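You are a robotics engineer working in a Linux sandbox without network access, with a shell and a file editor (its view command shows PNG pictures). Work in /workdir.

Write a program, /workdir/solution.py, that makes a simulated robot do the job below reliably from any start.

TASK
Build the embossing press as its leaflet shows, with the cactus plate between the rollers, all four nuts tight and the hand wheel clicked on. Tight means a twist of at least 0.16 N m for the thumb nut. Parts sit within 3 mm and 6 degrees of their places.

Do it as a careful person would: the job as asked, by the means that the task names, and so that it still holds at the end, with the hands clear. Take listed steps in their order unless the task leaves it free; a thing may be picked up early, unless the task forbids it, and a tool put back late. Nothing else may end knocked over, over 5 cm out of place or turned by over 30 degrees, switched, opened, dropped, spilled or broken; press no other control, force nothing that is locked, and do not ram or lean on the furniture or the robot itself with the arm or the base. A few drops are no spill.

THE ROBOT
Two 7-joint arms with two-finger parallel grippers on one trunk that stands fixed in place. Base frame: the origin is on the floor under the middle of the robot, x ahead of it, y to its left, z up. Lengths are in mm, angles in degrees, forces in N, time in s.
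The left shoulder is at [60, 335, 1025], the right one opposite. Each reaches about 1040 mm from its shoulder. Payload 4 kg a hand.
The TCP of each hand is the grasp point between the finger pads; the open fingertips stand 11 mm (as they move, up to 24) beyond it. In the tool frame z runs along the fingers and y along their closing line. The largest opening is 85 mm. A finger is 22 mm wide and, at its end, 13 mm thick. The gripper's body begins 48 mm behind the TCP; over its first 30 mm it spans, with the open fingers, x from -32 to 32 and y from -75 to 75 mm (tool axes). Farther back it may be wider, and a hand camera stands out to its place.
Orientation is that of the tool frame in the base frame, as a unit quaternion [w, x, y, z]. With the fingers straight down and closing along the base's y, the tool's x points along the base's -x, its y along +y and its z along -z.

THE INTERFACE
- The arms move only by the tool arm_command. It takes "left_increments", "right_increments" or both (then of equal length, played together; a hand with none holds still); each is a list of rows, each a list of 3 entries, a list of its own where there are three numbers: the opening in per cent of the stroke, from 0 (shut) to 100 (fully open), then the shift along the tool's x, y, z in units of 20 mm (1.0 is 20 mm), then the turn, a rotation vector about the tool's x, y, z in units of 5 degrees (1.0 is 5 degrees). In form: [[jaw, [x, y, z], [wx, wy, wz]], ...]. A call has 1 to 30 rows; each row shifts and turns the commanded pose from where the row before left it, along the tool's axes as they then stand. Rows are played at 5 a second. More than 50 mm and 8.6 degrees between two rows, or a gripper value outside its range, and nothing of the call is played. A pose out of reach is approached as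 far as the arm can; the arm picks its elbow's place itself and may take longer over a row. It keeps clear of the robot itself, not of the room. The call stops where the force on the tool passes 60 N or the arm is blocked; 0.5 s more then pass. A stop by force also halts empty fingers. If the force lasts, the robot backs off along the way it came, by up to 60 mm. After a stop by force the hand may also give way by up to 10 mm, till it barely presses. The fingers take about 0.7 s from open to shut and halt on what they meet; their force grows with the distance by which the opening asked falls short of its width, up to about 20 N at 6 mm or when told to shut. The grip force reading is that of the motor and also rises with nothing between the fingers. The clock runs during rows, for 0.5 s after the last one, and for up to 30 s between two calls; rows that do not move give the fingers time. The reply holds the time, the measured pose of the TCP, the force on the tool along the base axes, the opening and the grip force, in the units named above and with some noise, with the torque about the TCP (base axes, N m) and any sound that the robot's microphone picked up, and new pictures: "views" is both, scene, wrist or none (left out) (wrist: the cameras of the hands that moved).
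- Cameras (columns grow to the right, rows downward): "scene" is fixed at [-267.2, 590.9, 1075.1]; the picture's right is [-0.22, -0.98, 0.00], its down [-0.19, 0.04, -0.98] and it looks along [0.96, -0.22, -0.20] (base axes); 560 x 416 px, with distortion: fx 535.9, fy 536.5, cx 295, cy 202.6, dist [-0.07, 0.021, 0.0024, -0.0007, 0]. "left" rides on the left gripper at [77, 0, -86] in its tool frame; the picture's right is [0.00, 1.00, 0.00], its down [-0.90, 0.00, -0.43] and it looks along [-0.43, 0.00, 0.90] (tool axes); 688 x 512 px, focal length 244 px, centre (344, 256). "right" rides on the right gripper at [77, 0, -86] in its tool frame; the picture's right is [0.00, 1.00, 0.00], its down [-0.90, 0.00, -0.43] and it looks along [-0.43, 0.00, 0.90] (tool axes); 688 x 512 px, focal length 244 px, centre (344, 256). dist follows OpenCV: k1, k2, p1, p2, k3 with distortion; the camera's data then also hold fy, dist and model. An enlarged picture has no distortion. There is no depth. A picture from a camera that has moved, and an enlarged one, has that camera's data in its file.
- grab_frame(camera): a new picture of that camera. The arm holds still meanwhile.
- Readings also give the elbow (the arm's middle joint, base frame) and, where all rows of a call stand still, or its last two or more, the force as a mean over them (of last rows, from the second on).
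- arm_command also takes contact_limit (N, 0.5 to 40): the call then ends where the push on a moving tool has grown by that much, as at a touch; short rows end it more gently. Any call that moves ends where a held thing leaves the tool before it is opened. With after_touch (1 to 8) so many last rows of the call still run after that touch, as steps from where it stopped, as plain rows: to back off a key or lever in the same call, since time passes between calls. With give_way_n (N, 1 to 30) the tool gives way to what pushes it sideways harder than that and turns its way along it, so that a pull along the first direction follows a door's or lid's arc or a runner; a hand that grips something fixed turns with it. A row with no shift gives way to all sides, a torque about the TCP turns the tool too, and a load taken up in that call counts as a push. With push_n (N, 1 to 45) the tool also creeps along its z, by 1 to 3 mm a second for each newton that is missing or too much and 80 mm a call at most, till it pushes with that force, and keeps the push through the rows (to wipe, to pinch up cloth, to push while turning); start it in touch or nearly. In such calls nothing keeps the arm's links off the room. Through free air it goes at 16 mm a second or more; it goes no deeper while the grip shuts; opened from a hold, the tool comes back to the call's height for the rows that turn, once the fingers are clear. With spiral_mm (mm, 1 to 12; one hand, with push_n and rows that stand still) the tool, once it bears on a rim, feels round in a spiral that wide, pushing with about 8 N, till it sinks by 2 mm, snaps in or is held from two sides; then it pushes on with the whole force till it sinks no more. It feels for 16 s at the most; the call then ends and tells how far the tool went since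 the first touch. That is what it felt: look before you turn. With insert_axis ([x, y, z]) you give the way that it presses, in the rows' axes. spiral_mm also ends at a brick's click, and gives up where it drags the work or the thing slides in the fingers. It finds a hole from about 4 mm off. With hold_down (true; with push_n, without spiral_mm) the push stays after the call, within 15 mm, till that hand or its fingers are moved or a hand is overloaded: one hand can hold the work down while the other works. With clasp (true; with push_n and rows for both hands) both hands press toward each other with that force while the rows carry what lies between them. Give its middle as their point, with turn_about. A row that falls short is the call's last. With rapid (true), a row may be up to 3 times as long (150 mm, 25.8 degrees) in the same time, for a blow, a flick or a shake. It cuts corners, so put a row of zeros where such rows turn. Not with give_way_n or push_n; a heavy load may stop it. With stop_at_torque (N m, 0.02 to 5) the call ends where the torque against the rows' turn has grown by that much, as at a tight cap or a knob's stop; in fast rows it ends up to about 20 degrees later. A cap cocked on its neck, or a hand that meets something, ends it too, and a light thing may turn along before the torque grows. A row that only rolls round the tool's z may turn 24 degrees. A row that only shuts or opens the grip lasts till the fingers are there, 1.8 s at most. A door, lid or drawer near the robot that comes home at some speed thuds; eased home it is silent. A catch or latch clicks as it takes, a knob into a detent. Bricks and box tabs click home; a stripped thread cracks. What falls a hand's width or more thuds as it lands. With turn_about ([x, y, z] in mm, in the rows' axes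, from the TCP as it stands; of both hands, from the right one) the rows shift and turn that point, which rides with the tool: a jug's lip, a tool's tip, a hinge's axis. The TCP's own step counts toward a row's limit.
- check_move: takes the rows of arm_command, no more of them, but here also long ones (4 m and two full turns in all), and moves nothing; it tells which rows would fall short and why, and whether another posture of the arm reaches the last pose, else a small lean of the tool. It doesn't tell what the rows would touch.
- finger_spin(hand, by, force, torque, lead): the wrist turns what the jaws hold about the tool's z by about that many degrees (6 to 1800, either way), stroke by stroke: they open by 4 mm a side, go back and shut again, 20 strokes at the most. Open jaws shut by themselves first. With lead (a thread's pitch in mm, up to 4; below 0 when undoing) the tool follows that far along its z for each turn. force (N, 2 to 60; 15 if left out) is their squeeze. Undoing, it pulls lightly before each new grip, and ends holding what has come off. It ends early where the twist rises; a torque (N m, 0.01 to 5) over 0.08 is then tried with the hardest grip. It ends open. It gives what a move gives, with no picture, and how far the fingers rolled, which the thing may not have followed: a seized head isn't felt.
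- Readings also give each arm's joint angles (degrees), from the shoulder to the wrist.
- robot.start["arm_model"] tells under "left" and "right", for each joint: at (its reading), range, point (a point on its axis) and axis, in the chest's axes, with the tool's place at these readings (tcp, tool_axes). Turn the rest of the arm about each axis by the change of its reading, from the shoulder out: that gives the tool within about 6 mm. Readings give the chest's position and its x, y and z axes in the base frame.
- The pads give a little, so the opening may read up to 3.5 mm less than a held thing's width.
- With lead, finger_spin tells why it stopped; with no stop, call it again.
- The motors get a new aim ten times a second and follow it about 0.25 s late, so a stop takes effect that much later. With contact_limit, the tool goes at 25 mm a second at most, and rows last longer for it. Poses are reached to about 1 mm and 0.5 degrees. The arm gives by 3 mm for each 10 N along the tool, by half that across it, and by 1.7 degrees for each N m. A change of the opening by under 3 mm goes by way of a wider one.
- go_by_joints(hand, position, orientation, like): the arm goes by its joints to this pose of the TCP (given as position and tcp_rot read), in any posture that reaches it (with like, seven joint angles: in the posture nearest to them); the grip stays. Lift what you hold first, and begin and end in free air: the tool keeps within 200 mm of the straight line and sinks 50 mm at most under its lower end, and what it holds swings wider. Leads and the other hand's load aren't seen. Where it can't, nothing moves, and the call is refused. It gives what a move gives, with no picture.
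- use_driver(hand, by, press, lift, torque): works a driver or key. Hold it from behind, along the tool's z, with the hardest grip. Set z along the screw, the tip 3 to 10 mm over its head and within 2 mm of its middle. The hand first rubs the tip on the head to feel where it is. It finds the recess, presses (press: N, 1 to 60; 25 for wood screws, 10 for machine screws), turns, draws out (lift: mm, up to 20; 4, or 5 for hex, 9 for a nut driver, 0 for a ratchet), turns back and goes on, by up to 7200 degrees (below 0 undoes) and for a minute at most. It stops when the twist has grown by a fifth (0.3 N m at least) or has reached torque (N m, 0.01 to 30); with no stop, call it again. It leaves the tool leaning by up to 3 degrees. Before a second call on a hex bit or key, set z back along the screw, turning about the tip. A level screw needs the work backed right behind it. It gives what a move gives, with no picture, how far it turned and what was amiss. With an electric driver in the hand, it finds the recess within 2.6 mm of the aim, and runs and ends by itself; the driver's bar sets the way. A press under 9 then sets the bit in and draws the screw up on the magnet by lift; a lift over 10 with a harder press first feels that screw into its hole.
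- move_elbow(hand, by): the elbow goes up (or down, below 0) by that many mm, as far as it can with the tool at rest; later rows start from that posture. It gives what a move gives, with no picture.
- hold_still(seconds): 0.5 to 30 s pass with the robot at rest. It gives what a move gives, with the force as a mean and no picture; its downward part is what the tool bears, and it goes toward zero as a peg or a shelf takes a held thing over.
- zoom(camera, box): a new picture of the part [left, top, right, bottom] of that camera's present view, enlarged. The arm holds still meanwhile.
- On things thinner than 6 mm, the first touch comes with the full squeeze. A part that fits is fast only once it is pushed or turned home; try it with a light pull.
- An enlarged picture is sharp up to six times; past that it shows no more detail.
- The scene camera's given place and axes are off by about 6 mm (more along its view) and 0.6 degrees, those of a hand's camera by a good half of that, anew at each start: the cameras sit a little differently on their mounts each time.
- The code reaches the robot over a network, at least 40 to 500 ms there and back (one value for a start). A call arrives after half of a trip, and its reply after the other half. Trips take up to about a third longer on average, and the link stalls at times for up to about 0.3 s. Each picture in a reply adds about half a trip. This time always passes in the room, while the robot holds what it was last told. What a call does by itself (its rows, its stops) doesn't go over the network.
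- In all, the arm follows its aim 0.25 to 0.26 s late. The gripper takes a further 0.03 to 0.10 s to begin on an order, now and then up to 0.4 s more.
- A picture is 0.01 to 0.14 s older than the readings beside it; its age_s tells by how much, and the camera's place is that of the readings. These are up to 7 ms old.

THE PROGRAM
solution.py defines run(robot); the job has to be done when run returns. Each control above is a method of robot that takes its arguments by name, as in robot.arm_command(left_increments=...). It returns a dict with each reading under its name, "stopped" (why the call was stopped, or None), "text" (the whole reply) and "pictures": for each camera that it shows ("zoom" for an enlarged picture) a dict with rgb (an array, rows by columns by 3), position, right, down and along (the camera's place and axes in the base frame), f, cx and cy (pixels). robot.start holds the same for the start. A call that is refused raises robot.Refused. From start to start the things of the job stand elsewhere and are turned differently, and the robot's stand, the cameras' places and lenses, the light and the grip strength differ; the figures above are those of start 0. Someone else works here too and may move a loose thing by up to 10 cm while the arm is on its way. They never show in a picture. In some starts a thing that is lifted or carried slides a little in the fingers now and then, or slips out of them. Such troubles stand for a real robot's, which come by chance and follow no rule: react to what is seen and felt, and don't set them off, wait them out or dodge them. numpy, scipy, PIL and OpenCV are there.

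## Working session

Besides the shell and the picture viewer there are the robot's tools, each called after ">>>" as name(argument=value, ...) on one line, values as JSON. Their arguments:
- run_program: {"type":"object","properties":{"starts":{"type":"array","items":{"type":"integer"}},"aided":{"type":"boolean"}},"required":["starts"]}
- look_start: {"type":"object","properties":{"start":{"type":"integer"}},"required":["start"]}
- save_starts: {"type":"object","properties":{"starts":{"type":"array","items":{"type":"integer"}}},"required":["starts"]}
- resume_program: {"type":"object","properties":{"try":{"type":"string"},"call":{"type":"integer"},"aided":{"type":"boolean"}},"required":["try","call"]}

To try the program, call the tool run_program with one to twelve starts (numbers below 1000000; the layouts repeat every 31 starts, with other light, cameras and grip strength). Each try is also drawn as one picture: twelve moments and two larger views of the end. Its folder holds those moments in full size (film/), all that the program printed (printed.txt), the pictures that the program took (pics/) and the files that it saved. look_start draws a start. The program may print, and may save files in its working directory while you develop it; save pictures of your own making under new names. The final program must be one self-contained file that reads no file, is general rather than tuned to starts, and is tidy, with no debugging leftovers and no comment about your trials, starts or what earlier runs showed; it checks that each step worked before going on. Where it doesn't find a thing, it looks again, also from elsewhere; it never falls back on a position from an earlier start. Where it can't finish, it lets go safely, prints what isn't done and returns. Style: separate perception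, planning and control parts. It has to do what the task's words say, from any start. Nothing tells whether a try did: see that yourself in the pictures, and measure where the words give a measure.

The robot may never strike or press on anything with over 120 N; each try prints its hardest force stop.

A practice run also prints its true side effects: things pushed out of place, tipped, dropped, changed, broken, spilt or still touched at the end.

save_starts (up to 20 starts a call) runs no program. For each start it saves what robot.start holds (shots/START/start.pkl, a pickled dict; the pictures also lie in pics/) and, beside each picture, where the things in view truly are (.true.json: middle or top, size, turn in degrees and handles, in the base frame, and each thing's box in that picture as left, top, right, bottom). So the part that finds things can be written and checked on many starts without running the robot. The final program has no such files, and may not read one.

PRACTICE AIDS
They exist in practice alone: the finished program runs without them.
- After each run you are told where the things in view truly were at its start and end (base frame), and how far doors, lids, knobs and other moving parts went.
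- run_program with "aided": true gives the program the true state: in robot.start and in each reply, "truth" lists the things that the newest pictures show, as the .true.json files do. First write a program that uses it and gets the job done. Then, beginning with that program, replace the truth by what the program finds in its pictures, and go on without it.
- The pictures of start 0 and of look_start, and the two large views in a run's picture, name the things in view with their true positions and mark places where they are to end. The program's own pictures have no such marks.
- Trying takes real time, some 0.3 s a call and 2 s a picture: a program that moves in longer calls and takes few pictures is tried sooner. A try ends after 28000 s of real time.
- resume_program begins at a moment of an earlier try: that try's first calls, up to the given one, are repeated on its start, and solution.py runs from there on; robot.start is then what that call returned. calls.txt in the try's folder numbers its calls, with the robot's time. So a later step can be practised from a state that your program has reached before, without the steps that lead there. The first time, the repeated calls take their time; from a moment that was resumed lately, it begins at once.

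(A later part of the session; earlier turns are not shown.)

```bash
cd /workdir; cat src/30_scene*
```

```text
# ======================================================================================
# Perception: what lies where
# ======================================================================================

def ramp(values, low, high):
    return np.clip((values - low) / (high - low), 0, 1).astype(np.float32)


def blur(image, sigma):
    return cv2.GaussianBlur(image, (0, 0), sigma)


def grown(mask, pixels):
    return cv2.dilate(mask, np.ones((2 * round(pixels) + 1,) * 2, np.uint8))


def depth_within(mask):
    return cv2.distanceTransform(np.asarray(mask, np.uint8), cv2.DIST_L2, 3)


def opened(mask, radius):
    """What is left of a mask when all that is thinner than a disc is taken away."""
    return depth_within(depth_within(mask) < radius) <= radius


def closed(mask, radius):
    return ~opened(~mask, radius)


def chroma(view):
    """How much redder and bluer than green each pixel is, and how bright it is, all as logarithms."""
    log = np.log(blur(view.rgb.astype(np.float32), 1.0) + 4)
    return log[..., ::2] - log[..., 1:2], log[..., 1]


def grey_tint(tints, light, candidates, guess, within):
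    """The tint that the grey bench has in a picture, near a guess, and the pixels that were taken for it."""
    grey = (abs(tints - guess).max(2) < within) & (candidates > 0)
    if grey.sum() < 2000:
        return guess, np.ones_like(grey)
    plain = grey & (light >= np.percentile(light[grey][::7], 40))
    return np.median(tints[plain][::7], axis=0), grey


class Colours:
    """For each colour of the kit, how much each pixel of a view looks like it beside the grey bench."""

    def __init__(self, view, bench):
        tints, light = chroma(view)
        neutral, grey = grey_tint(tints, light, bench, view.tint, 0.11)
        red, blue = np.moveaxis(tints - neutral, 2, 0)
        light = light - self.bench_light(view, light, grey & (abs(blue - red) < 0.06))
        tint = np.maximum(abs(red), abs(blue))
        self.green = ramp(np.maximum(red, blue), -0.08, -0.16)
        self.masks = {
            "gold": ramp(blue, -0.33, -0.45) * ramp(red, 0.04, 0.1) * ramp(red, 0.62, 0.52),
            "wood": ramp(blue, -0.11, -0.17) * ramp(blue, -0.45, -0.35) * ramp(red, 0.09, 0.13) * ramp(red, 0.36, 0.28),
            "red": ramp(red, 0.4, 0.55) * ramp(blue, 0.1, 0.0) * ramp(blue, -0.5, -0.35),
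            "black": ramp(light, -0.75, -1.05) * ramp(tint, 0.3, 0.2),
            "slate": (ramp(light, -0.1, -0.25) * ramp(light, -1.2, -0.95) * ramp(blue - red, 0.02, 0.07)
                      * ramp(tint, 0.2, 0.15)),
            "steel": ramp(light, -0.9, -0.6) * ramp(tint, 0.16, 0.11),
            "bare": ramp(abs(light), 0.45, 0.3) * ramp(tint, 0.09, 0.06),
            "cream": np.maximum(ramp(light + 3 * (red - blue), 0.25, 0.4) * ramp(tint, 0.19, 0.15), self.green),
        }
        dx, dy = (cv2.Sobel(view.log, cv2.CV_32F, *order) / 8 for order in ((1, 0), (0, 1)))
        xx, yy, xy = (np.einsum("ijk,ijk->ij", a, b) for a, b in ((dx, dx), (dy, dy), (dx, dy)))
        self.grain = np.dstack([xx - yy, 2 * xy]) / (xx + yy + 0.03 ** 2)[..., None]

    @staticmethod
    def bench_light(view, light, grey):
        """The bare bench's brightness all over the picture, shade included."""
        cell = 16
        small = np.where(grey, light, np.nan)[cell // 2::cell, cell // 2::cell]
        reach = int(np.clip(65 / view.bench_pixel / cell, 3, 14))
        padded = np.pad(small, reach, constant_values=np.nan)
        windows = np.sort(np.lib.stride_tricks.sliding_window_view(padded, (2 * reach + 1,) * 2)
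                          .reshape(*small.shape, -1), axis=2)
        counts = np.isfinite(windows).sum(2, keepdims=True)
        local = np.take_along_axis(windows, (0.6 * counts).astype(int), 2)[..., 0]
        local = np.where(counts[..., 0] > 5, local, np.median(light[grey] if grey.any() else light))
        return cv2.resize(blur(local.astype(np.float32), 1.0), tuple(view.size))


def find_leaflets(views):
    """The leaflets in their row at the back, found by the step from grey to white at their feet and sides."""
    def evidence(height, inside, *outside):
        """For each cell, how clearly the paper begins at a height on a leaflet that has its foot there."""
        steps = []
        for view in views:
            points = feet + (0, 0.577 * height, height)
            light = [view.sample(view.log, points + offset, np.nan).min(2) for offset in (inside, *outside)]
            step = ramp(light[0] - np.max(light[1:], 0), 0.03, 0.22) - 0.3
            steps.append(np.where(view.sample(view.clear, points) > 0.9, step, np.nan))
        return np.nansum(steps, 0) / np.maximum(np.isfinite(steps).sum(0), 1)

    cell, half = 3.0, 70
    xs, ys = np.meshgrid(np.arange(-1100, 600, cell), np.arange(125, 230, cell))
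    feet = np.stack([xs, ys, 0 * xs], -1)
    score = 2 * cv2.blur(evidence(0, 3 * Y, -3 * Y, -12 * Y), (2 * half + 1, 1))
    for sign, height in itertools.product(SIGNS, range(10, 90, 15)):
        score += np.roll(evidence(height, 4 * sign * X, -4 * sign * X, -9 * sign * X), sign * half, axis=1) / 6
    score[xs + half * cell > BENCH_RIGHT] = 0
    leaflets = []
    while score.max() > 0.3:
        peak = np.unravel_index(score.argmax(), score.shape)
        edges = max((fit(LEAFLET.shape, pose(feet[peak]) @ turn(Z, yaw), views, (8, 5, 3), (5, 4, 0.1, 0.1, 0.1, 2))
                     for yaw in (0, -3, 3)), key=lambda found: found.support)
        note("   leaflet", show(edges.place), score[peak], edges.support)
        leaflets += [edges.place] if edges.support > 0.55 else []
        score[(abs(xs - xs[peak]) < 2 * half * cell) | (ys > ys[peak] + 12)] = 0
    return leaflets


def resting_turns(kind, rest):
    """The orientations in which to look for a thing that rests in a certain way."""
    low, high = kind.headings
    if kind.round_axis is not None and abs(kind.round_axis @ rest) > 0.5:
        high = low + 1
    elif kind is PLATE or any(abs(axis @ rest) > 0.5 for axis in kind.flips):
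        high = low + 180
    step = float(np.clip(400 / kind.radius, 3, 15))
    return [rotation(a * Z) @ upright(rest) for a in np.arange(low, high, step)]


def match(kind, view, layers, seed, height, turns):
    """Slides the thing's outline, at each orientation, over the picture round a pixel.

    The layers hold the thing's colour and the direction of the picture's edges. Gives pairs of a
    score and a pose, the best first.
    """
    origin = view.cast(seed, height)
    scale = min(1.0, view.pixel_size(origin) / max(0.9, kind.radius / 36))
    half = int(1.2 * kind.radius / view.pixel_size(origin) * scale) + 5
    slide = half * 2 // 3
    side = 2 * (half + slide) + 1
    warp = np.array([[3 * scale, 0, 0], [0, 3 * scale, 0]], float)
    warp[:, 2] = 3 * (half + slide - seed * scale) + 1
    window = cv2.warpAffine(layers, warp, (3 * side,) * 2, borderValue=(0.45, 0, 0))
    window = cv2.resize(window, (side, side), interpolation=cv2.INTER_AREA)
    window[..., 1:] = 2 * blur(window[..., 1:], 1.0)
    found = []
    for axes in turns:
        place = pose(origin, axes)
        polygons = [(polygon - seed) * scale + half for polygon in view.outline(kind.shape, place, kind.colour)]
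        inside = paint(polygons, (2 * half + 1,) * 2)
        rim = (grown(inside, 4) - grown(inside, 1)) * (kind.colour != "steel")
        template = np.zeros((*inside.shape, 3), np.float32)
        template[..., 0] = 0.7 * inside / (inside.sum() + 1) - 0.3 * rim / (rim.sum() + 1)
        points, tangents = kind.shape.edges(apply(inverse(place), view.eye))
        pixels = view.project(apply(place, points))
        dx, dy = unit(view.project(apply(place, points + 0.1 * tangents)) - pixels).T
        u, v = np.clip(np.round((pixels - seed) * scale + half), 0, 2 * half).astype(int).T
        np.add.at(template[..., 1:], (v, u), np.stack([dy * dy - dx * dx, -2 * dx * dy], 1) * 0.6 / (len(u) + 1))
        _, score, _, peak = cv2.minMaxLoc(cv2.matchTemplate(window, template, cv2.TM_CCORR))
        found.append((score, pose(view.cast(seed + (np.array(peak) - slide) / scale, origin[2]), axes)))
    return sorted(found, key=lambda pair: -pair[0])


@dataclass(eq=False)
class Thing:
    """A thing at a place. The score tells how well the pictures bear it out, and pixel how sharp they were."""
    kind: Kind
    place: np.ndarray
    score: float = 1.0
    pixel: float = 0.0
    failures: int = 0

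    @property
    def position(self):
        return self.place[:3, 3]

    @property
    def cloud(self):
        return apply(self.place, self.kind.shape.cloud)

    @property
    def face(self):
        """The one of its axes, either way round, that points most nearly up."""
        return max((sign * axis for axis in self.place[:3, :3].T for sign in SIGNS), key=lambda axis: axis[2])

    @property
    def is_suspect(self):
        return self.failures >= 2

    def is_at(self, place, distance, degrees):
        apart = difference(self.kind.nearest(self.place, place), place)
        return apart[0] < distance and apart[1] < degrees

    def lies_on(self, other):
        """Whether a part of this thing is right above the other."""
        local = apply(inverse(other.place), self.cloud)
        below = apply(inverse(other.place), other.position - 1e4 * Z)
        return other.kind.shape.hides(local, below, margin=-1.0).sum() > 5 and self.position[2] > other.position[2]


def by_score(thing):
    return thing.score


class Scene:
    """The press with the parts seated in it, the things found lying about, and a plan of the bench top."""

    PASSABLE, GOOD = 0.5, 0.72
    CELL = 3.0

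    def __init__(self):
        self.seated = {}
        self.things = []
        xs, ys = np.meshgrid(np.arange(-490, BENCH_RIGHT, self.CELL), np.arange(BENCH_FRONT, BENCH_BACK, self.CELL))
        self.cells = np.stack([xs, ys, 0 * xs], -1)
        self.bare = np.zeros(xs.shape, bool)
        self.wood = np.zeros(xs.shape, bool)

    def all(self, kind):
        """The things of a kind, the best-founded first."""
        return sorted((thing for thing in self.things if thing.kind is kind), key=by_score, reverse=True)

    def drop(self, things):
        self.things = [thing for thing in self.things if thing not in things]

    def loose_parts(self, but=None):
        return [thing for thing in self.things if thing.kind in PARTS and thing is not but]

    def everything(self):
        return [*self.seated.values(), *self.things]

    def solids(self, without=()):
        """The frame and the things on the bench, as pairs of a shape and a pose."""
        things = [thing for thing in self.everything() if thing not in without]
        return [(FRAME, np.eye(4))] + [(thing.kind.shape, thing.place) for thing in things]

    def solid_clouds(self, without=()):
        return [apply(place, shape.cloud) for shape, place in self.solids(without)]

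    def clouds(self, without=()):
        """Points on all that stands on the bench. Where tall things haven't been found yet, they fill the room."""
        clouds = self.solid_clouds(without)
        clouds += [self.cells[self.wood] + height * Z for height in (3, 11)]
        leaflets = [leaflet.position[0] for leaflet in self.all(LEAFLET)]
        unknown = [(UNKNOWN_LEFT, self.all(BOARD)), (UNKNOWN_BACK_LEFT, min(leaflets, default=0) < -400),
                   (UNKNOWN_BACK, max(leaflets, default=-400) > -400)]
        return clouds + [shape.cloud for shape, found in unknown if not found]

    def hidden(self, points, eye, without=()):
        """The share of the points that things hide from an eye."""
        hidden = np.zeros(len(points), bool)
        for shape, place in self.solids(without):
            if shape in (FRAME, LEAFLET.shape, BOARD.shape):
                hidden |= shape.hides(apply(inverse(place), points), apply(inverse(place), eye))
        return hidden.mean()

    def free_spots(self, radius, without=()):
        """Well-spaced points of bare bench with so much room round them, each with the room that it has."""
        free = np.pad(self.bare & ~self.wood, 1)
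        for shape, place in self.solids(without):
            corners = (apply(place, shape.corners) - self.cells[0, 0])[:, :2] / self.CELL + 1
            free &= paint([cv2.convexHull(corners.astype(np.float32))[:, 0]], free.shape[::-1]) == 0
        room = depth_within(free)[1:-1, 1:-1] * self.CELL
        spots = []
        while room.max() > radius:
            peak = np.unravel_index(room.argmax(), room.shape)
            spots.append((self.cells[peak], room[peak]))
            room[np.linalg.norm(self.cells - self.cells[peak], axis=2) < 30] = 0
        return spots

    def blockers(self, views, point, radius):
        """The solids that may hide something round a point."""
        def in_the_way(view, corners):
            pixels, reach = view.project(corners) - view.project(point), radius / view.pixel_size(point)
            return (pixels.max(0) > -reach).all() and (pixels.min(0) < reach).all()

        return [(shape, place) for shape, place in self.solids()
                if any(in_the_way(view, apply(place, shape.corners)) for view in views)]

    def bench_pixels(self, view):
        """The pixels that show the bench top or what lies on it."""
        pixels = np.stack(np.meshgrid(*[np.arange(0, n, 4) + 1.5 for n in view.size]), -1)
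        x, y, _ = np.moveaxis(view.cast(pixels, 0), 2, 0)
        on_top = (x > self.cells[0, 0, 0]) & (x < BENCH_RIGHT) & (y > BENCH_FRONT + 3) & (y < BENCH_BACK)
        mask = cv2.resize(on_top.astype(np.float32), tuple(view.size), interpolation=cv2.INTER_NEAREST) * view.clear
        return mask * (1 - covered(view, [(LEAFLET.shape, leaflet.place) for leaflet in self.all(LEAFLET)]))

    def cast_of(self, views):
        """The colour cast of the camera that took some wide views of the bench."""
        tints = [grey_tint(*chroma(view), self.bench_pixels(view), np.zeros(2), 0.22)[0] for view in views]
        return np.median(tints, axis=0)

    def colours(self, view):
        if view.colours is None:
            view.colours = Colours(view, self.bench_pixels(view))
        return view.colours

    def fill(self, kind, place, view, blockers):
        """How much of the thing's outline has its colour, and what share of it the view can show."""
        polygons = view.outline(kind.shape, place, kind.colour)
        low, high = np.vstack(polygons).min(0), np.vstack(polygons).max(0)
        stride = (high - low).max() / 24 + 1e-6
        rows, columns = np.nonzero(paint([(polygon - low) / stride for polygon in polygons], (25, 25)))
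        points = view.cast(low + stride * np.stack([columns, rows], 1), place[2, 3])
        colour = view.sample(self.colours(view).masks[kind.colour], points)
        shown = view.sample(view.clear, points) > 0.9
        for shape, other in blockers:
            local = inverse(other)
            shown &= (colour > 0.5) | ~shape.hides(apply(local, points), apply(local, view.eye), margin=0.5)
< truncated lines 308-315 >
...nd.lowest(thing.place) > -2.5

    def rated(self, kind, guess, views, reaches, slack, blockers):
        result = fit(kind.shape, guess, views, reaches, slack, blockers=blockers)
        fills, shown = np.array([self.fill(kind, result.place, view, blockers) for view in views]).T
        fill = fills @ shown / (shown.sum() + 1e-6)
        thing = Thing(kind, result.place, pixel=views[0].pixel_size(result.place[:3, 3]))
        thing.score = result.support * min(1.0, fill / 0.75) * min(1.0, 0.5 + shown.max()) * self.has_room(thing)
        return thing

    def lying(self, kind, guess, views, blockers):
        """Fits a thing that rests in one of its usual ways, if the guess is near one."""
        rests = sorted(kind.rests, key=lambda rest: abs(guess[2, 3] - rest[1]))
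        for (up, height), same in itertools.product(rests, kind.symmetries):
            axis = (guess @ same)[:3, :3] @ up
            if angle(axis, Z) < 9 and abs(guess[2, 3] - height) < 4:
                start = pose(views[0].slide(guess[:3, 3], height), rotation(swing(axis, Z)) @ guess[:3, :3])
                return self.rated(kind, start, views, (max(3, kind.radius / 10), 2, 1), LEVEL, blockers)
        return None

    def leaning(self, kind, guess, views, blockers):
        """Fits a thing at any height and tilt near the guess."""
        reaches = (max(4, kind.radius / 9), 3, 1.5, 1)
        best = self.rated(kind, guess, views, reaches, FREE, blockers)
        axes = [unit(axis * [1, 1, 0]) for axis in kind.squared(guess)[:3, :3].T if abs(axis[2]) < 0.6]
        for degrees, enough in ((0, 0.88), (14, 0.88), (30, 0.82), (48, 0.78))[:2 + len(views)]:
            for lean in [sign * degrees * axis for axis in axes for sign in SIGNS] if degrees else [0 * Z]:
                if best.score > enough:
                    return best
                start = pose(guess[:3, 3], rotation(lean) @ guess[:3, :3])
                floor = start[2, 3] - kind.lowest(start) + (0 if degrees else 12)
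                start[:3, 3] = views[0].slide(start[:3, 3], max(floor, start[2, 3] * (kind.lowest(guess) > 25)))
                best = max(best, self.rated(kind, start, views, reaches, FREE, blockers), key=by_score)
        return best

    def locate(self, kind, guess, views, flat=None):
        """Fits a thing near a guess, as resting in a usual way unless the pictures speak against it."""
        blockers = self.blockers(views, guess[:3, 3], 1.3 * kind.radius)
        best = flat = flat or self.lying(kind, guess, views, blockers)
        if not flat or kind is not BOARD and flat.score < (0.93 if kind in (FEED_TABLE, PLATE, CAP_BAR) else 0.8):
            free = self.leaning(kind, flat.place if flat else guess, views, blockers)
            flat = max(filter(None, (flat, self.lying(kind, free.place, views, blockers))), key=by_score, default=None)
            best = flat if flat and flat.score > free.score - (0.05 if len(views) > 1 else 0.12) else free
        if kind.near_flip is not None:
            turned_over = kind.squared(best.place) @ turn(kind.near_flip, 180)
            flipped = self.rated(kind, turned_over, views, (3, 2, 1), LEVEL if best is flat else FREE, blockers)
            bias = {NUT: 0.1, BLOCK: 0.05}.get(kind, 0) * round(best.place[2, 2])
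            best = flipped if flipped.score > best.score + bias else best
        best.place = moved(best.place, max(0.0, -kind.lowest(best.place)) * Z)
        return best

    def seeds(self, kind, view, anywhere):
        """Yields pixels near which an unknown thing of the kind may lie, with the layers for matching."""
        colours, pixel = self.colours(view), view.bench_pixel
        bench, tried = self.bench_pixels(view), np.zeros(view.size[::-1], np.uint8)
        known = None
        for _ in range(12):
            if known != len(self.things):
                known = len(self.things)
                alike = [(thing.kind.shape, thing.place) for thing in self.everything()
                         if kind.colour in thing.kind.shape.colours or thing.kind is BOARD and kind is not FEED_TABLE]
                free = bench * (1 - grown(covered(view, alike), 1.5 / pixel))
                colour = colours.masks[kind.colour] * free
                patches = colour > 0.5
                if kind is STEEL_ROLLER and anywhere:
                    patches &= closed(patches & (np.linalg.norm(colours.grain, axis=2) > 0.4), 16 / pixel)
                elif kind is STEEL_ROLLER:
                    patches &= closed(colours.masks["wood"] > 0.5, 20 / pixel)
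                patches = opened(closed(patches, (20 if kind is BOARD else 3) / pixel), kind.girth / 2 / pixel)
                if not patches.any():
                    return
                density = cv2.blur(patches.astype(np.float32), (round(kind.radius / pixel),) * 2)
                weight = cv2.blur(density, (9, 9)) * patches
                unknown = np.maximum(covered(view, self.solids()), 1 - view.clear) * (colour < 0.5)
                layers = np.dstack([colour + 0.45 * unknown, colours.grain * free[..., None]])
            _, strength, _, seed = cv2.minMaxLoc(weight * (1 - tried))
            if strength < 0.15:
                return
            cv2.circle(tried, seed, round(0.9 * kind.radius / pixel), 1, -1)
            yield np.array(seed, float), layers

    def search(self, kind, views, anywhere=False):
        """Adds the things of a kind that the first view shows and that aren't known yet.

        They are looked for on the bench and in their holders or, with anywhere, also on top of the press.
        """
        for seed, layers in self.seeds(kind, views[0], anywhere):
            floors = [floor for floor in PRESS_FLOORS if (abs(views[0].cast(seed, floor)[:2]) < (115, 70)).all()]
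            found = [self.find_on(floor, kind, views, layers, seed) for floor in [0] + floors * anywhere]
            best = max(filter(None, found), key=by_score, default=None)
            if best and best.score > 0.25:
                self.add(self.locate(kind, best.place, views, best))

    def find_on(self, floor, kind, views, layers, seed):
        """The best fit of a thing that rests on a floor at some height, near a pixel of the first view; or None."""
        best = None
        for up, height in kind.rests:
            found = match(kind, views[0], layers, seed, floor + height, resting_turns(kind, up))
            blockers = self.blockers(views, found[0][1][:3, 3], 1.3 * kind.radius)
            for score, guess in found[:2]:
                if score > max(0.6, found[0][0] - 0.04):
                    thing = (self.rated(kind, guess, views, (9, 5, 3, 1.5, 1), FREE, blockers) if floor
                             else self.lying(kind, guess, views, blockers))
                    best = thing if best is None or thing.score > best.score + 0.05 else best
            note("   seed", kind.name, seed, floor, round(found[0][0], 2), best and round(best.score, 2))
            if found[0][0] < 0.45 or best and best.score > self.GOOD:
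                break
        return best

    def add(self, new):
        """Enters a thing unless a better-founded one of its colour takes its room; worse ones are dropped."""
        rivals = [thing for thing in self.things if thing.kind.colour == new.kind.colour
                  and length(thing.position - new.position) < 0.9 * min(thing.kind.radius, new.kind.radius)]
        if new.score > self.PASSABLE and all(thing.score < new.score for thing in rivals):
            note("   new", new.kind.name, show(new.place), round(new.score, 2))
            self.drop(rivals)
            self.things.append(new)

    def review(self, thing, views):
        """Corrects a known thing by new views that show it well enough. A doubtful one is taken off the list
        and given back, so that a search may find something better there."""
        self.things.remove(thing)
        blockers = self.blockers(views, thing.position, 1.3 * thing.kind.radius)
        fills, shown = np.array([self.fill(thing.kind, thing.place, view, blockers) for view in views]).T
        sharper = views[0].pixel_size(thing.position) < 1.3 * thing.pixel
        if shown.min() > 0.6 and (sharper or fills.max() < 0.6 or thing.score < self.GOOD):
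            gone = Thing(thing.kind, thing.place, score=0.0)
            again = self.locate(thing.kind, thing.place, views) if fills.max() > 0.3 else gone
            note("   review", thing.kind.name, show(again.place), round(thing.score, 2), round(again.score, 2), fills)
            if len(views) > 1 or again.score > thing.score - 0.1 or again.score < 0.8 * self.PASSABLE:
                thing.place, thing.score, thing.pixel = again.place, again.score, again.pixel
            if thing.score < self.GOOD:
                return thing
        self.things.append(thing)
        return None

    def chart(self, views):
        """Enters in the plan where the views show bare bench and where a wooden holder."""
        wood, through = np.zeros((2, *self.wood.shape), bool)
        for view in views:
            masks = self.colours(view).masks
            bench = self.bench_pixels(view) * (1 - grown(covered(view, self.solids()), 2 / view.bench_pixel))
            seen = {name: opened(masks[name] * bench > 0.5, 2.5 / view.bench_pixel).astype(np.float32)
                    for name in ("bare", "wood")}
            self.bare |= view.sample(seen["bare"], self.cells) > 0.5
            wood |= view.sample(seen["wood"], self.cells + 8 * Z) > 0.5
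            through |= view.sample(seen["bare"], self.cells + 5 * Z) > 0.5
        self.wood = (self.wood | wood) & ~through

    def update(self, views, sought=None):
        """Checks the known parts against new views, drops those that have gone or are there twice, and adds new ones.

        A kind that is sought is looked for first, and also where it isn't usually found. A thing that
        has failed again and again may be a false one, and doesn't keep others of its kind off the list.
        """
        for kind in sorted(PARTS, key=lambda kind: kind is not sought):
            doubtful = [self.review(thing, views) for thing in self.all(kind)]
            self.drop([twin for thing, twin in itertools.combinations(self.all(kind), 2)
                       if length(thing.position - twin.position) < kind.radius / 2])
            room = kind.count - sum(step.kind is kind for step in self.seated)
            room += sum(thing.is_suspect for thing in self.all(kind))
            if sum(thing.score > self.GOOD for thing in self.all(kind)) < room:
                self.search(kind, views, anywhere=kind is sought)
            for thing in filter(None, doubtful):
                self.add(thing)
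            self.drop(self.all(kind)[room:])
        self.chart(views)

    def right_way_round(self, plate, views):
        """The plate's pose with the cacti's tops toward its +y: their arms are on that side of its middle line."""
        u, v = np.meshgrid(np.arange(-84, 85.0), np.arange(-22, 23.0))
        points = apply(plate.place, np.stack([u, v, 0 * u + 3], -1))
        green = sum(view.sample(self.colours(view).green * view.clear, points) for view in views)
        arms = (abs(abs(u) - 80) < 3) | (abs(abs(u) - 54) < 3)
        balance = (green * arms * np.sign(v) * (abs(abs(v) - 7) < 5)).sum() / (green[arms].sum() + 1)
        note("plate balance", balance, green.sum())
        return plate.place if balance > 0 else plate.place @ turn(Z, 180)

    def recheck(self, thing, view):
        """Fits the thing to one more view, near its known place and at the known height and tilt."""
        slack = (4, 4, 0.3, 0.3, 0.3, 3)
        return fit(thing.kind.shape, thing.place, [view], (5, 2.5, 1), slack, blockers=self.solids([thing]))

    def press_offset(self, view, extra):
        """Where a view shows the press, which should be at the origin. extra are solids that may hide it."""
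        found = fit(FRAME, np.eye(4), [view], (4, 2, 1), PRESS_SLACK, blockers=self.solids()[1:] + extra)
        note("press", show(found.place), found.support, found.count)
        return found.place if found.support > 0.35 and found.count >= 25 else np.eye(4)

    def shows_seated(self, step, views):
        """Whether views show the edges and the colour of a step's part in its seat; None if they show too little."""
        kind, blockers = step.kind, self.solids([self.seated.get(step)])
        evidence = edges = 0
        for view in views:
            seat = self.press_offset(view, [(kind.shape, step.seat)]) @ step.seat
            seen = fit(kind.shape, seat, [view], (4, 2, 1), SEAT_SLACK, blockers=blockers)
            fill, _ = self.fill(kind, seen.place, view, blockers)
            evidence += seen.count * (seen.support + 0.5 * min(fill, 0.6)) * Thing(kind, seen.place).is_at(seat, 5, 7)
            edges += seen.count
        note("SEAT", step.name, show(inverse(seat) @ seen.place), evidence / (edges + 1e-6), edges) if views else None
        return bool(evidence > 0.75 * edges) if edges > 20 else None

    def is_built_in(self, thing, step):
        """Whether a thing lies at the height of a step's seat and under seated parts, so that it can't be lifted."""
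        at_height = abs(thing.position[2] - step.seat[2, 3]) < 3
        return at_height and any(part.lies_on(thing) for part in self.seated.values())

    def register(self, views):
        """Corrects the poses of views of the press by where they show its frame."""
        for view in views:
            view.pose = inverse(self.press_offset(view, [])) @ view.pose

    def find_on_stud(self, step, views):
        """Enters and gives the nut that views of the press show on a step's stud; or None."""
        self.drop([nut for nut in self.all(NUT) if length(nut.position - step.seat[:3, 3]) < 15])
        self.register(views)
        guess = moved(step.seat, 4 * Z)
        nut = views and self.rated(NUT, guess, views, (4, 2, 1), STUD_SLACK, self.solids())
        note("STUD", nut and show(nut.place), nut and nut.score)
        if not nut or nut.score < 0.22 or not nut.is_at(guess, 6, 10):
            return None
        nut.place = moved(step.seat, (nut.position[2] - step.seat[2, 3]) * Z)
        self.things.append(nut)
        return nut

    def measure_seated(self, step, views):
        """Corrects the place of a seated part that is free to slide, by views of the press. Gives the part."""
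        part = self.seated[step]
        self.register(views)
        shifts = [(part.position - step.seat[:3, 3]) * [1, 1, 0], *np.outer((0, -12, 12, -24, 24), X)]
        seen = max((fit(step.kind.shape, moved(step.seat, way), views, (9, 5, 2.5, 1.5, 1), LEVEL,
                        blockers=self.solids([part])) for way in shifts), key=lambda found: found.support)
        note("MEASURED", step.name, show(seen.place), seen.support, seen.count)
        if seen.support > 0.5:
            part.place, part.score = seen.place, seen.support
        return part
```

```bash
cd /workdir; cat src/70_job.py
```

```text
# ======================================================================================
# Control: handling the parts
# ======================================================================================

DRAG_PUSH = 4
LIFT_PULL = 20


class Handler:
    """Takes things up, carries them and lays them down."""

    def __init__(self, lookout):
        self.lookout, self.scene = lookout, lookout.scene

    def carry(self, arm, goal):
        if not arm.travel(goal, self.lookout.obstacles()):
            raise Trouble(f"the {arm.side} arm finds no clear way")

    def reach(self, thing, transfer, deeper=0.0):
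        """Brings the open fingers round a thing, by a last look from just over it. Gives its pose in the tool's axes.

        They go deeper than planned by so much as is asked and the bench allows.
        """
        arm, stance, kind = transfer.arm, transfer.take, thing.kind
        self.lookout.engage(arm)
        self.carry(arm, stance.tool @ shift(z=-APPROACH))
        seen = self.scene.recheck(thing, arm.zoom(around(thing, 15)))
        note("hover", show(seen.place), seen.support, seen.count, difference(seen.place, thing.place))
        if seen.support < 0.55 * thing.score:
            raise Trouble(f"the {kind.name} is no longer where it was")
        planned = kind.nearest(seen.place, thing.place) @ inverse(thing.place) @ stance.tool
        spare = height_over_bench(planned, hand_boxes(transfer.width)) - BENCH_GAP
        tool = moved(planned, -(spare if spare < 1 else min(spare, deeper)) * Z)
        arm.opening, arm.way_out = stance.opening, tool @ shift(z=-APPROACH)
        arm.play([arm.way_out] * 2 + [arm.way_out @ shift(z=8)])
        entry = tool @ shift(z=stance.lead)
        if not arm.move(entry, 4, contact_limit=6) and (inverse(arm.measured) @ entry)[2, 3] > 2.5:
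            raise Trouble(f"the fingers met something on their way to the {kind.name}")
        if stance.lead:
            arm.shut_at_depth(transfer.width)
        return inverse(tool) @ planned @ transfer.hold

    def take(self, thing, transfer):
        """Grips a thing and lifts it. The thin plate is gripped so deep that it is let go just above its place."""
        arm, kind = transfer.arm, thing.kind
        arm.misses.append(transfer.take.tool)
        hold = self.reach(thing, transfer, 2.0 * (kind is PLATE))
        arm.set_fingers(transfer.width - 10)
        if arm.gap > transfer.width - 4.5:
            arm.set_fingers(0)
        arm.load = Load(kind, hold, transfer.width, transfer.leave.opening)
        if not arm.holding:
            arm.load = None
            arm.set_fingers(transfer.take.opening)
            raise Trouble(f"the fingers didn't close on the {kind.name}")
        self.lift(arm, thing, transfer)
        arm.misses.pop()

    def lift(self, arm, thing, transfer):
        """Lifts a gripped thing. If it is stuck, it is let go where it was."""
        down, up = arm.aim, moved(arm.aim, transfer.lift)
        risen = arm.move(up, 6, contact_limit=LIFT_PULL) and difference(arm.measured, up)[0] < 8
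        if not risen and arm.holding:
            arm.move(down, 6, contact_limit=6)
            arm.load.opening = transfer.take.opening
            self.let_go(arm)
            raise Trouble(f"the {thing.kind.name} is stuck")
        self.scene.things.remove(thing)
        arm.way_out = None if risen else up
        if not risen:
            raise Trouble(f"the {thing.kind.name} didn't come up")

    def check_hold(self, arm, slack, points=np.zeros((0, 3))):
        """Finds how the held thing sits in the hand, by a view that also takes in the points.

        Gives the view, or None if the thing doesn't sit as it should.
        """
        load = arm.load
        if not arm.holding:
            raise Trouble(f"the {load.kind.name} has left the hand")
        view = arm.zoom(np.vstack([around(Thing(load.kind, arm.aim @ load.hold), 12), points]))
        tool = view.pose @ inverse(arm.mount)
        found = find_in_hand(load.kind.shape, tool, load.hold, view, slack, self.scene.solids())
        note("in hand", show(inverse(tool @ load.hold) @ found.place), found.support, found.count)
        if found.support < 0.35 and found.count > 20:
            return None
        load.hold = inverse(tool) @ load.kind.nearest(found.place, tool @ load.hold)
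        return view

    def require_hold(self, arm, slack, points=np.zeros((0, 3))):
        view = self.check_hold(arm, slack, points)
        if view is None:
            raise Trouble(f"the {arm.load.kind.name} doesn't sit in the hand as it should")
        return view

    def let_go(self, arm):
        opening, arm.load = arm.load.opening, None
        arm.set_fingers(opening)
        arm.way_out = arm.aim @ shift(z=-APPROACH)
        self.withdraw(arm)

    def withdraw(self, arm):
        """Takes the hand back the way it came in."""
        way_out, arm.way_out = arm.way_out, None
        if way_out is not None:
            arm.move(way_out, 8)
        if not arm.load and arm.opening < FULL_GAP:
            arm.set_fingers(FULL_GAP)

    def lay(self, arm, place):
        """Lowers the held thing to a place on the bench till it touches, and lets go."""
        kind = arm.load.kind
        self.carry(arm, moved(place, LIFT * Z) @ inverse(arm.load.hold))
        self.check_hold(arm, CARRIED)
        arm.way_out, tool = arm.aim, place @ inverse(arm.load.hold)
        near, beyond = moved(tool, 5 * Z), moved(tool, -3 * Z)
        arm.play(interpolate(arm.aim, near, 5) + interpolate(near, beyond, 1.5), contact_limit=3)
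        if not arm.holding:
            raise Trouble(f"the {kind.name} has left the hand")
        self.scene.things.append(Thing(kind, kind.settled(place), Scene.GOOD, 1.0))
        self.let_go(arm)

    def set_down(self, arm):
        """Lowers what is still held straight down till something touches, and lets go."""
        if arm.load:
            arm.move(moved(arm.aim, -height_over_bench(arm.aim, arm.boxes) * Z), 3, contact_limit=3)
            self.let_go(arm)

    def relay(self, thing, transfer):
        """Moves a thing to another place on the bench."""
        note("STAGING", thing.kind.name, transfer.arm.side, show(inverse(transfer.hold)), show(transfer.take.tool), show(transfer.leave.tool), transfer.take.opening, transfer.cost)
        self.take(thing, transfer)
        self.check_hold(transfer.arm, JUST_TAKEN)
        self.lay(transfer.arm, transfer.place)

    def drag(self, thing, drag):
        """Draws a thing along the bench under the shut fingertips."""
        arm = drag.arm
        note("DRAG", thing.kind.name, arm.side, show(drag.tool), drag.way)
        self.lookout.engage(arm)
        arm.set_fingers(0)
        self.carry(arm, moved(drag.tool, LIFT * Z))
        arm.way_out, near = arm.aim, moved(drag.tool, 7 * Z)
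        arm.play(interpolate(arm.aim, near, 5) + interpolate(near, moved(near, -11 * Z), 1), contact_limit=3)
        start = arm.aim
        if start[2, 3] < near[2, 3]:
            arm.move(moved(start, drag.way), 3, push_n=DRAG_PUSH, insert_axis=(-Z @ start[:3, :3]).tolist())
            note("dragged", arm.measured[:3, 3] - start[:3, 3], arm.force)
            thing.place = moved(thing.place, (arm.measured - start)[:3, 3] * [1, 1, 0])
        arm.aim, arm.way_out = arm.measured, moved(arm.measured, LIFT * Z)
        self.withdraw(arm)


# ======================================================================================
# Control: fitting a part into the press
# ======================================================================================

NUT_PITCH = 1.0
NUT_TORQUE = 0.3
NUT_THREAD = 5.5
NUT_TILT = 9
WHEEL_PUSH = 14
# How far short of its seat a part may stop when it has found its way in. The nut stops on its thread
# and the wheel at its catch; with the plate, the fingertips meet the feed table first.
SHORTFALLS = collections.defaultdict(lambda: 2.5, {NUT: NUT_THREAD + 1.5, WHEEL: 9.0, PLATE: 5.5})


class Fitter:
    """Takes a step's part up, brings it home and makes it fast."""

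    def __init__(self, handler):
        self.handler, self.scene = handler, handler.scene

    @staticmethod
    def tool_for(arm, step, place):
        """The tool's pose that brings the held part to a place. For a nut it has to be in line with the stud."""
        tool = place @ inverse(arm.load.hold)
        if step.kind is NUT and angle(tool[:3, 2], step.way) > NUT_TILT:
            raise Trouble("the nut sits too askew in the hand to be turned")
        return tool

    def align(self, arm, step, seat):
        """Brings the held part in line with its seat, by pictures that show both it and the frame."""
        load, goal = arm.load, moved(seat, -step.standoff * step.way)
        for _ in range(3):
            view = self.handler.require_hold(arm, CARRIED, PRESS_TOP)
            offset = self.scene.press_offset(view, [(step.kind.shape, arm.aim @ load.hold)])
            arm.aim = between(arm.aim, inverse(offset) @ arm.aim, 0.9)
            distance, degrees = difference(arm.aim @ load.hold, goal)
            if not arm.move(self.tool_for(arm, step, goal), 5, contact_limit=6):
                raise Trouble(f"the {step.kind.name} met something before its seat")
            if distance < 3.5 and degrees < 2.5:
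                return

    @staticmethod
    def to_go(arm, step):
        """How far the held part is from its seat, along its way in."""
        return (step.seat - arm.measured @ arm.load.hold)[:3, 3] @ step.way

    def insert(self, arm, step, seat):
        """Moves the aligned part in till it bears on something, and feels for the way in if that is too early."""
        home, poses = seat @ inverse(arm.load.hold), [arm.aim]
        for distance, stride in ((step.entry + 2, 5), (max(step.entry - 5, 3), 2), (3, 5), (-2.5, 1.5)):
            if distance < (home - poses[-1])[:3, 3] @ step.way:
                poses += interpolate(poses[-1], moved(home, -distance * step.way), stride)
        arm.play(poses[1:], contact_limit=6)
        note("inserted", self.to_go(arm, step), show(inverse(home) @ arm.measured), arm.force)
        if self.to_go(arm, step) > SHORTFALLS[step.kind] and arm.holding:
            arm.feel_in(step.way, 2.5 if step.kind is WHEEL else 4)
            note("spiralled", self.to_go(arm, step), show(inverse(home) @ arm.measured), arm.force)

    def is_home(self, arm, step):
        self.handler.require_hold(arm, CARRIED, PRESS_TOP)
        note("to go", self.to_go(arm, step))
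        return self.to_go(arm, step) < (SHORTFALLS[PLATE] if step.kind is PLATE else 3)

    @staticmethod
    def run_down(arm, travel):
        """Turns a nut down its stud till it takes the torque; tells whether it did so after about that travel."""
        rolled, due = 0, 360 * travel / NUT_PITCH
        for _ in range(6):
            rolled += arm.spin(by=1800, torque=NUT_TORQUE, lead=NUT_PITCH)
            if "nothing" in arm.stopped:
                break
            if "twist" in arm.stopped:
                rolled += arm.spin(by=60, torque=NUT_TORQUE, lead=NUT_PITCH)
                note("spun", rolled, due)
                if "twist" in arm.stopped or rolled > 0.9 * due:
                    return rolled > 0.5 * due
        return False

    def screw_on(self, arm, step):
        """Screws the held nut tight. If it doesn't take its thread, it is turned back and stays in the hand."""
        if not self.is_home(arm, replace(step, seat=moved(step.seat, NUT_THREAD * Z))):
            return False
        if self.run_down(arm, NUT_THREAD):
            return True
        arm.spin(by=-900, lead=-NUT_PITCH)
        arm.set_fingers(0)
        return False

    def tighten(self, step, nut, transfer):
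        """Goes on with a nut that has been let go on its stud; tells whether it is tight. If not, it is turned back."""
        arm = transfer.arm
        self.handler.reach(nut, transfer)
        tight = self.run_down(arm, nut.position[2] - step.seat[2, 3] - 1.5)
        if tight:
            self.scene.things.remove(nut)
            self.scene.seated[step] = Thing(NUT, step.seat)
        else:
            arm.spin(by=-900, lead=-NUT_PITCH)
        arm.set_fingers(transfer.take.opening)
        self.handler.withdraw(arm)
        return tight

    def click_on(self, arm, step):
        """Pushes the wheel on till its catch is heard to snap."""
        if "snap" not in arm.sounds and arm.holding and self.to_go(arm, step) < 11:
            arm.move(moved(arm.aim, (self.to_go(arm, step) + 4) * step.way), 0.8, contact_limit=WHEEL_PUSH)
        note("pushed", self.to_go(arm, step), arm.sounds)
        return "snap" in arm.sounds and self.is_home(arm, step)

    def install(self, step, thing, transfer):
        """Takes a part up, puts it in its seat and lets go; tells whether a look from there shows it seated."""
        arm, handler = transfer.arm, self.handler
        finish = {NUT: self.screw_on, WHEEL: self.click_on}.get(step.kind, self.is_home)
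        note("TRANSFER", arm.side, show(inverse(transfer.hold)), show(transfer.take.tool), show(transfer.leave.tool), transfer.lift, transfer.take.opening, transfer.leave.opening, transfer.cost)
        handler.take(thing, transfer)
        handler.require_hold(arm, JUST_TAKEN)
        handler.carry(arm, self.tool_for(arm, step, moved(transfer.place, -step.standoff * step.way)))
        for _ in range(3):
            self.align(arm, step, transfer.place)
            arm.way_out, arm.sounds = arm.aim, ""
            self.insert(arm, step, transfer.place)
            if finish(arm, step):
                handler.let_go(arm)
                self.scene.seated[step] = part = Thing(step.kind, step.seat)
                return self.scene.shows_seated(step, [arm.zoom(np.vstack([around(part, 5), PRESS_TOP]))])
            handler.withdraw(arm)
        raise Trouble(f"the {step.kind.name} doesn't go in")

    def slide_home(self, thing, transfer):
        """Slides a part that has shifted in the press back by as much as it was measured to be off its seat."""
        arm = transfer.arm
        self.handler.reach(thing, transfer)
        home = transfer.place @ inverse(thing.place) @ arm.aim
        arm.set_fingers(0)
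        arm.move(moved(home, (arm.aim - home)[2, 3] * Z), 1.0, contact_limit=12)
        arm.set_fingers(transfer.leave.opening)
        self.handler.withdraw(arm)


# ======================================================================================
# Control: the job
# ======================================================================================

class Builder:
    """Works through the leaflet's steps, and sorts out what goes wrong on the way."""

    ATTEMPTS = 20

    def __init__(self, robot):
        self.lookout = Lookout(robot)
        self.scene, self.arms = self.lookout.scene, self.lookout.arms
        self.planner = Planner(self.scene, self.arms)
        self.handler = Handler(self.lookout)
        self.fitter = Fitter(self.handler)
        self.begun, self.unconfirmed = set(), set()

    def trace(self, step):
        """Looks for a part that wasn't seen in its seat. If it is found lying elsewhere, it is to be fitted again."""
        part = self.scene.seated.pop(step)
        note("DOUBT", step.name)
        for _ in range(3):
            stray = self.lookout.hunt(step.kind, part.position)
            stray = stray and self.lookout.inspect(stray)
            in_seat = stray and (stray.is_at(step.seat, 4, 7) or self.scene.is_built_in(stray, step))
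            if stray and stray.score > Scene.GOOD and not in_seat:
                return
            self.scene.drop([stray])
            if in_seat and step.kind is PLATE:
                part.place = pose(stray.position)
            if in_seat or not self.lookout.missing_from_press([step]):
                break
        else:
            self.unconfirmed.add(step)
        self.scene.seated[step] = part

    def audit(self, steps):
        """Checks that the steps' parts are in their seats."""
        self.unconfirmed -= set(steps)
        for step in self.lookout.missing_from_press(steps):
            self.trace(step)

    def free_hand(self, arm):
        """Ends a move that went wrong: what is still held is laid down, and what has dropped is looked for."""
        load, point = arm.load, arm.measured[:3, 3]
        if load and not arm.holding:
            arm.load, arm.opening = None, load.opening
        self.handler.withdraw(arm)
        stance = arm.load and arm.setbacks < 2 and self.planner.put_down(arm)
        if stance:
            load.opening = stance.opening
            self.handler.lay(arm, stance.tool @ load.hold)
        elif load:
            self.handler.set_down(arm)
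            self.lookout.hunt(load.kind, point)
            if length(point[:2]) < 220:
                self.audit(list(self.scene.seated))

    def make_room(self, thing, others):
        """Moves the first of the other things that can be moved out of a thing's way; tells whether one could."""
        for other in others:
            other = other in self.scene.things and self.lookout.inspect(other)
            transfer = other and self.planner.aside(other, thing)
            if transfer:
                self.handler.relay(other, transfer)
                return True
        return False

    def draw_out(self, thing):
        """Drags a thing out of a tight place; tells whether there was a way to."""
        drag = self.planner.drag(thing)
        if drag:
            self.handler.drag(thing, drag)
        return bool(drag)

    def finish_nut(self, step):
        """Tightens a nut that an earlier attempt has left on its stud, or takes it off; tells whether there was one."""
        nut = self.scene.find_on_stud(step, self.lookout.press_views())
        transfer = nut and self.planner.spin(step, nut)
        if nut and not (transfer and self.fitter.tighten(step, nut, transfer)):
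            self.make_room(nut, [nut])
        return bool(nut)

    def attempt(self, step):
        """Does the next thing that brings a step nearer."""
        kind = step.kind
        if kind is NUT and step in self.begun and self.finish_nut(step):
            return
        if min((thing.failures for thing in self.scene.all(kind)), default=3) in (3, 7):
            self.lookout.hunt(kind, self.arms[0].aim[:3, 3])
        if not self.scene.all(kind):
            raise Trouble(f"no {kind.name} can be found")
        wanted = self.planner.choose(kind)
        point = wanted.position.copy()
        thing = self.lookout.inspect(wanted)
        if thing is None:
            self.lookout.hunt(kind, point)
            return
        thing.failures += 1
        hindrance = self.planner.hindrance(step, thing)
        if hindrance and thing.failures < 5 and self.make_room(thing, [hindrance]) or thing not in self.scene.things:
            return
        if thing.failures % 4 == 0 and self.draw_out(thing):
            return
        transfer, to_seat = self.planner.toward_seat(step, thing)
        if to_seat:
            self.begun.add(step)
            if not self.fitter.install(step, thing, transfer):
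                self.audit([step])
        elif transfer:
            self.handler.relay(thing, transfer)
        elif not self.make_room(thing, self.planner.neighbours(thing)) and not self.draw_out(thing):
            raise Trouble(f"the {kind.name} can't be taken hold of")

    def centre_plate(self):
        """The plate lies loose between the rollers. It is slid back if the later steps have shifted it."""
        step = next(step for step in STEPS if step.kind is PLATE)
        for slides_left in reversed(range(6)):
            try:
                self.handler.withdraw(self.arms[0])
                plate = self.scene.measure_seated(step, self.lookout.press_views())
                if plate.is_at(step.seat, 1.8, 2):
                    return
                transfer = slides_left and self.planner.slide(step, plate)
                if transfer:
                    self.fitter.slide_home(plate, transfer)
            except Trouble as trouble:
                print(f"{step.name}: {trouble}")
        self.unconfirmed.add(step)

    def open_steps(self):
        return [step for step in STEPS if step not in self.scene.seated]

    def work(self):
        """Goes on till every part is seated or a step has used up its attempts."""
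        attempts = collections.Counter()
        while self.open_steps() and attempts[step := self.open_steps()[0]] < self.ATTEMPTS:
            attempts[step] += 1
            note("STEP", step.name, dump(self))
            try:
                for arm in self.arms:
                    self.free_hand(arm)
                if step is self.open_steps()[0]:
                    self.attempt(step)
                if not self.open_steps():
                    self.audit(STEPS)
            except Trouble as trouble:
                print(f"{step.name}: {trouble}")

    def stand_down(self):
        """Empties the hands and takes them away from the bench."""
        actions = (self.free_hand, self.free_hand, self.handler.set_down, self.lookout.park)
        for action, arm in itertools.product(actions, self.arms):
            try:
                action(arm)
            except Trouble as trouble:
                print(trouble)

    def build(self):
        try:
            self.lookout.find_press()
            self.lookout.survey()
        except Trouble as trouble:
            print(trouble)
        else:
            self.work()
            if not self.open_steps():
                self.centre_plate()
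            self.stand_down()

    def report(self):
        for step in STEPS:
            if step not in self.scene.seated:
                print(f"Not done: {step.name}")
            elif step in self.unconfirmed:
                print(f"Fitted, but not seen in its seat: {step.name}")
        if not self.open_steps() and not self.unconfirmed:
            print("The press is built.")


def run(robot):
    builder = Builder(robot)
    builder.build()
    builder.report()
```

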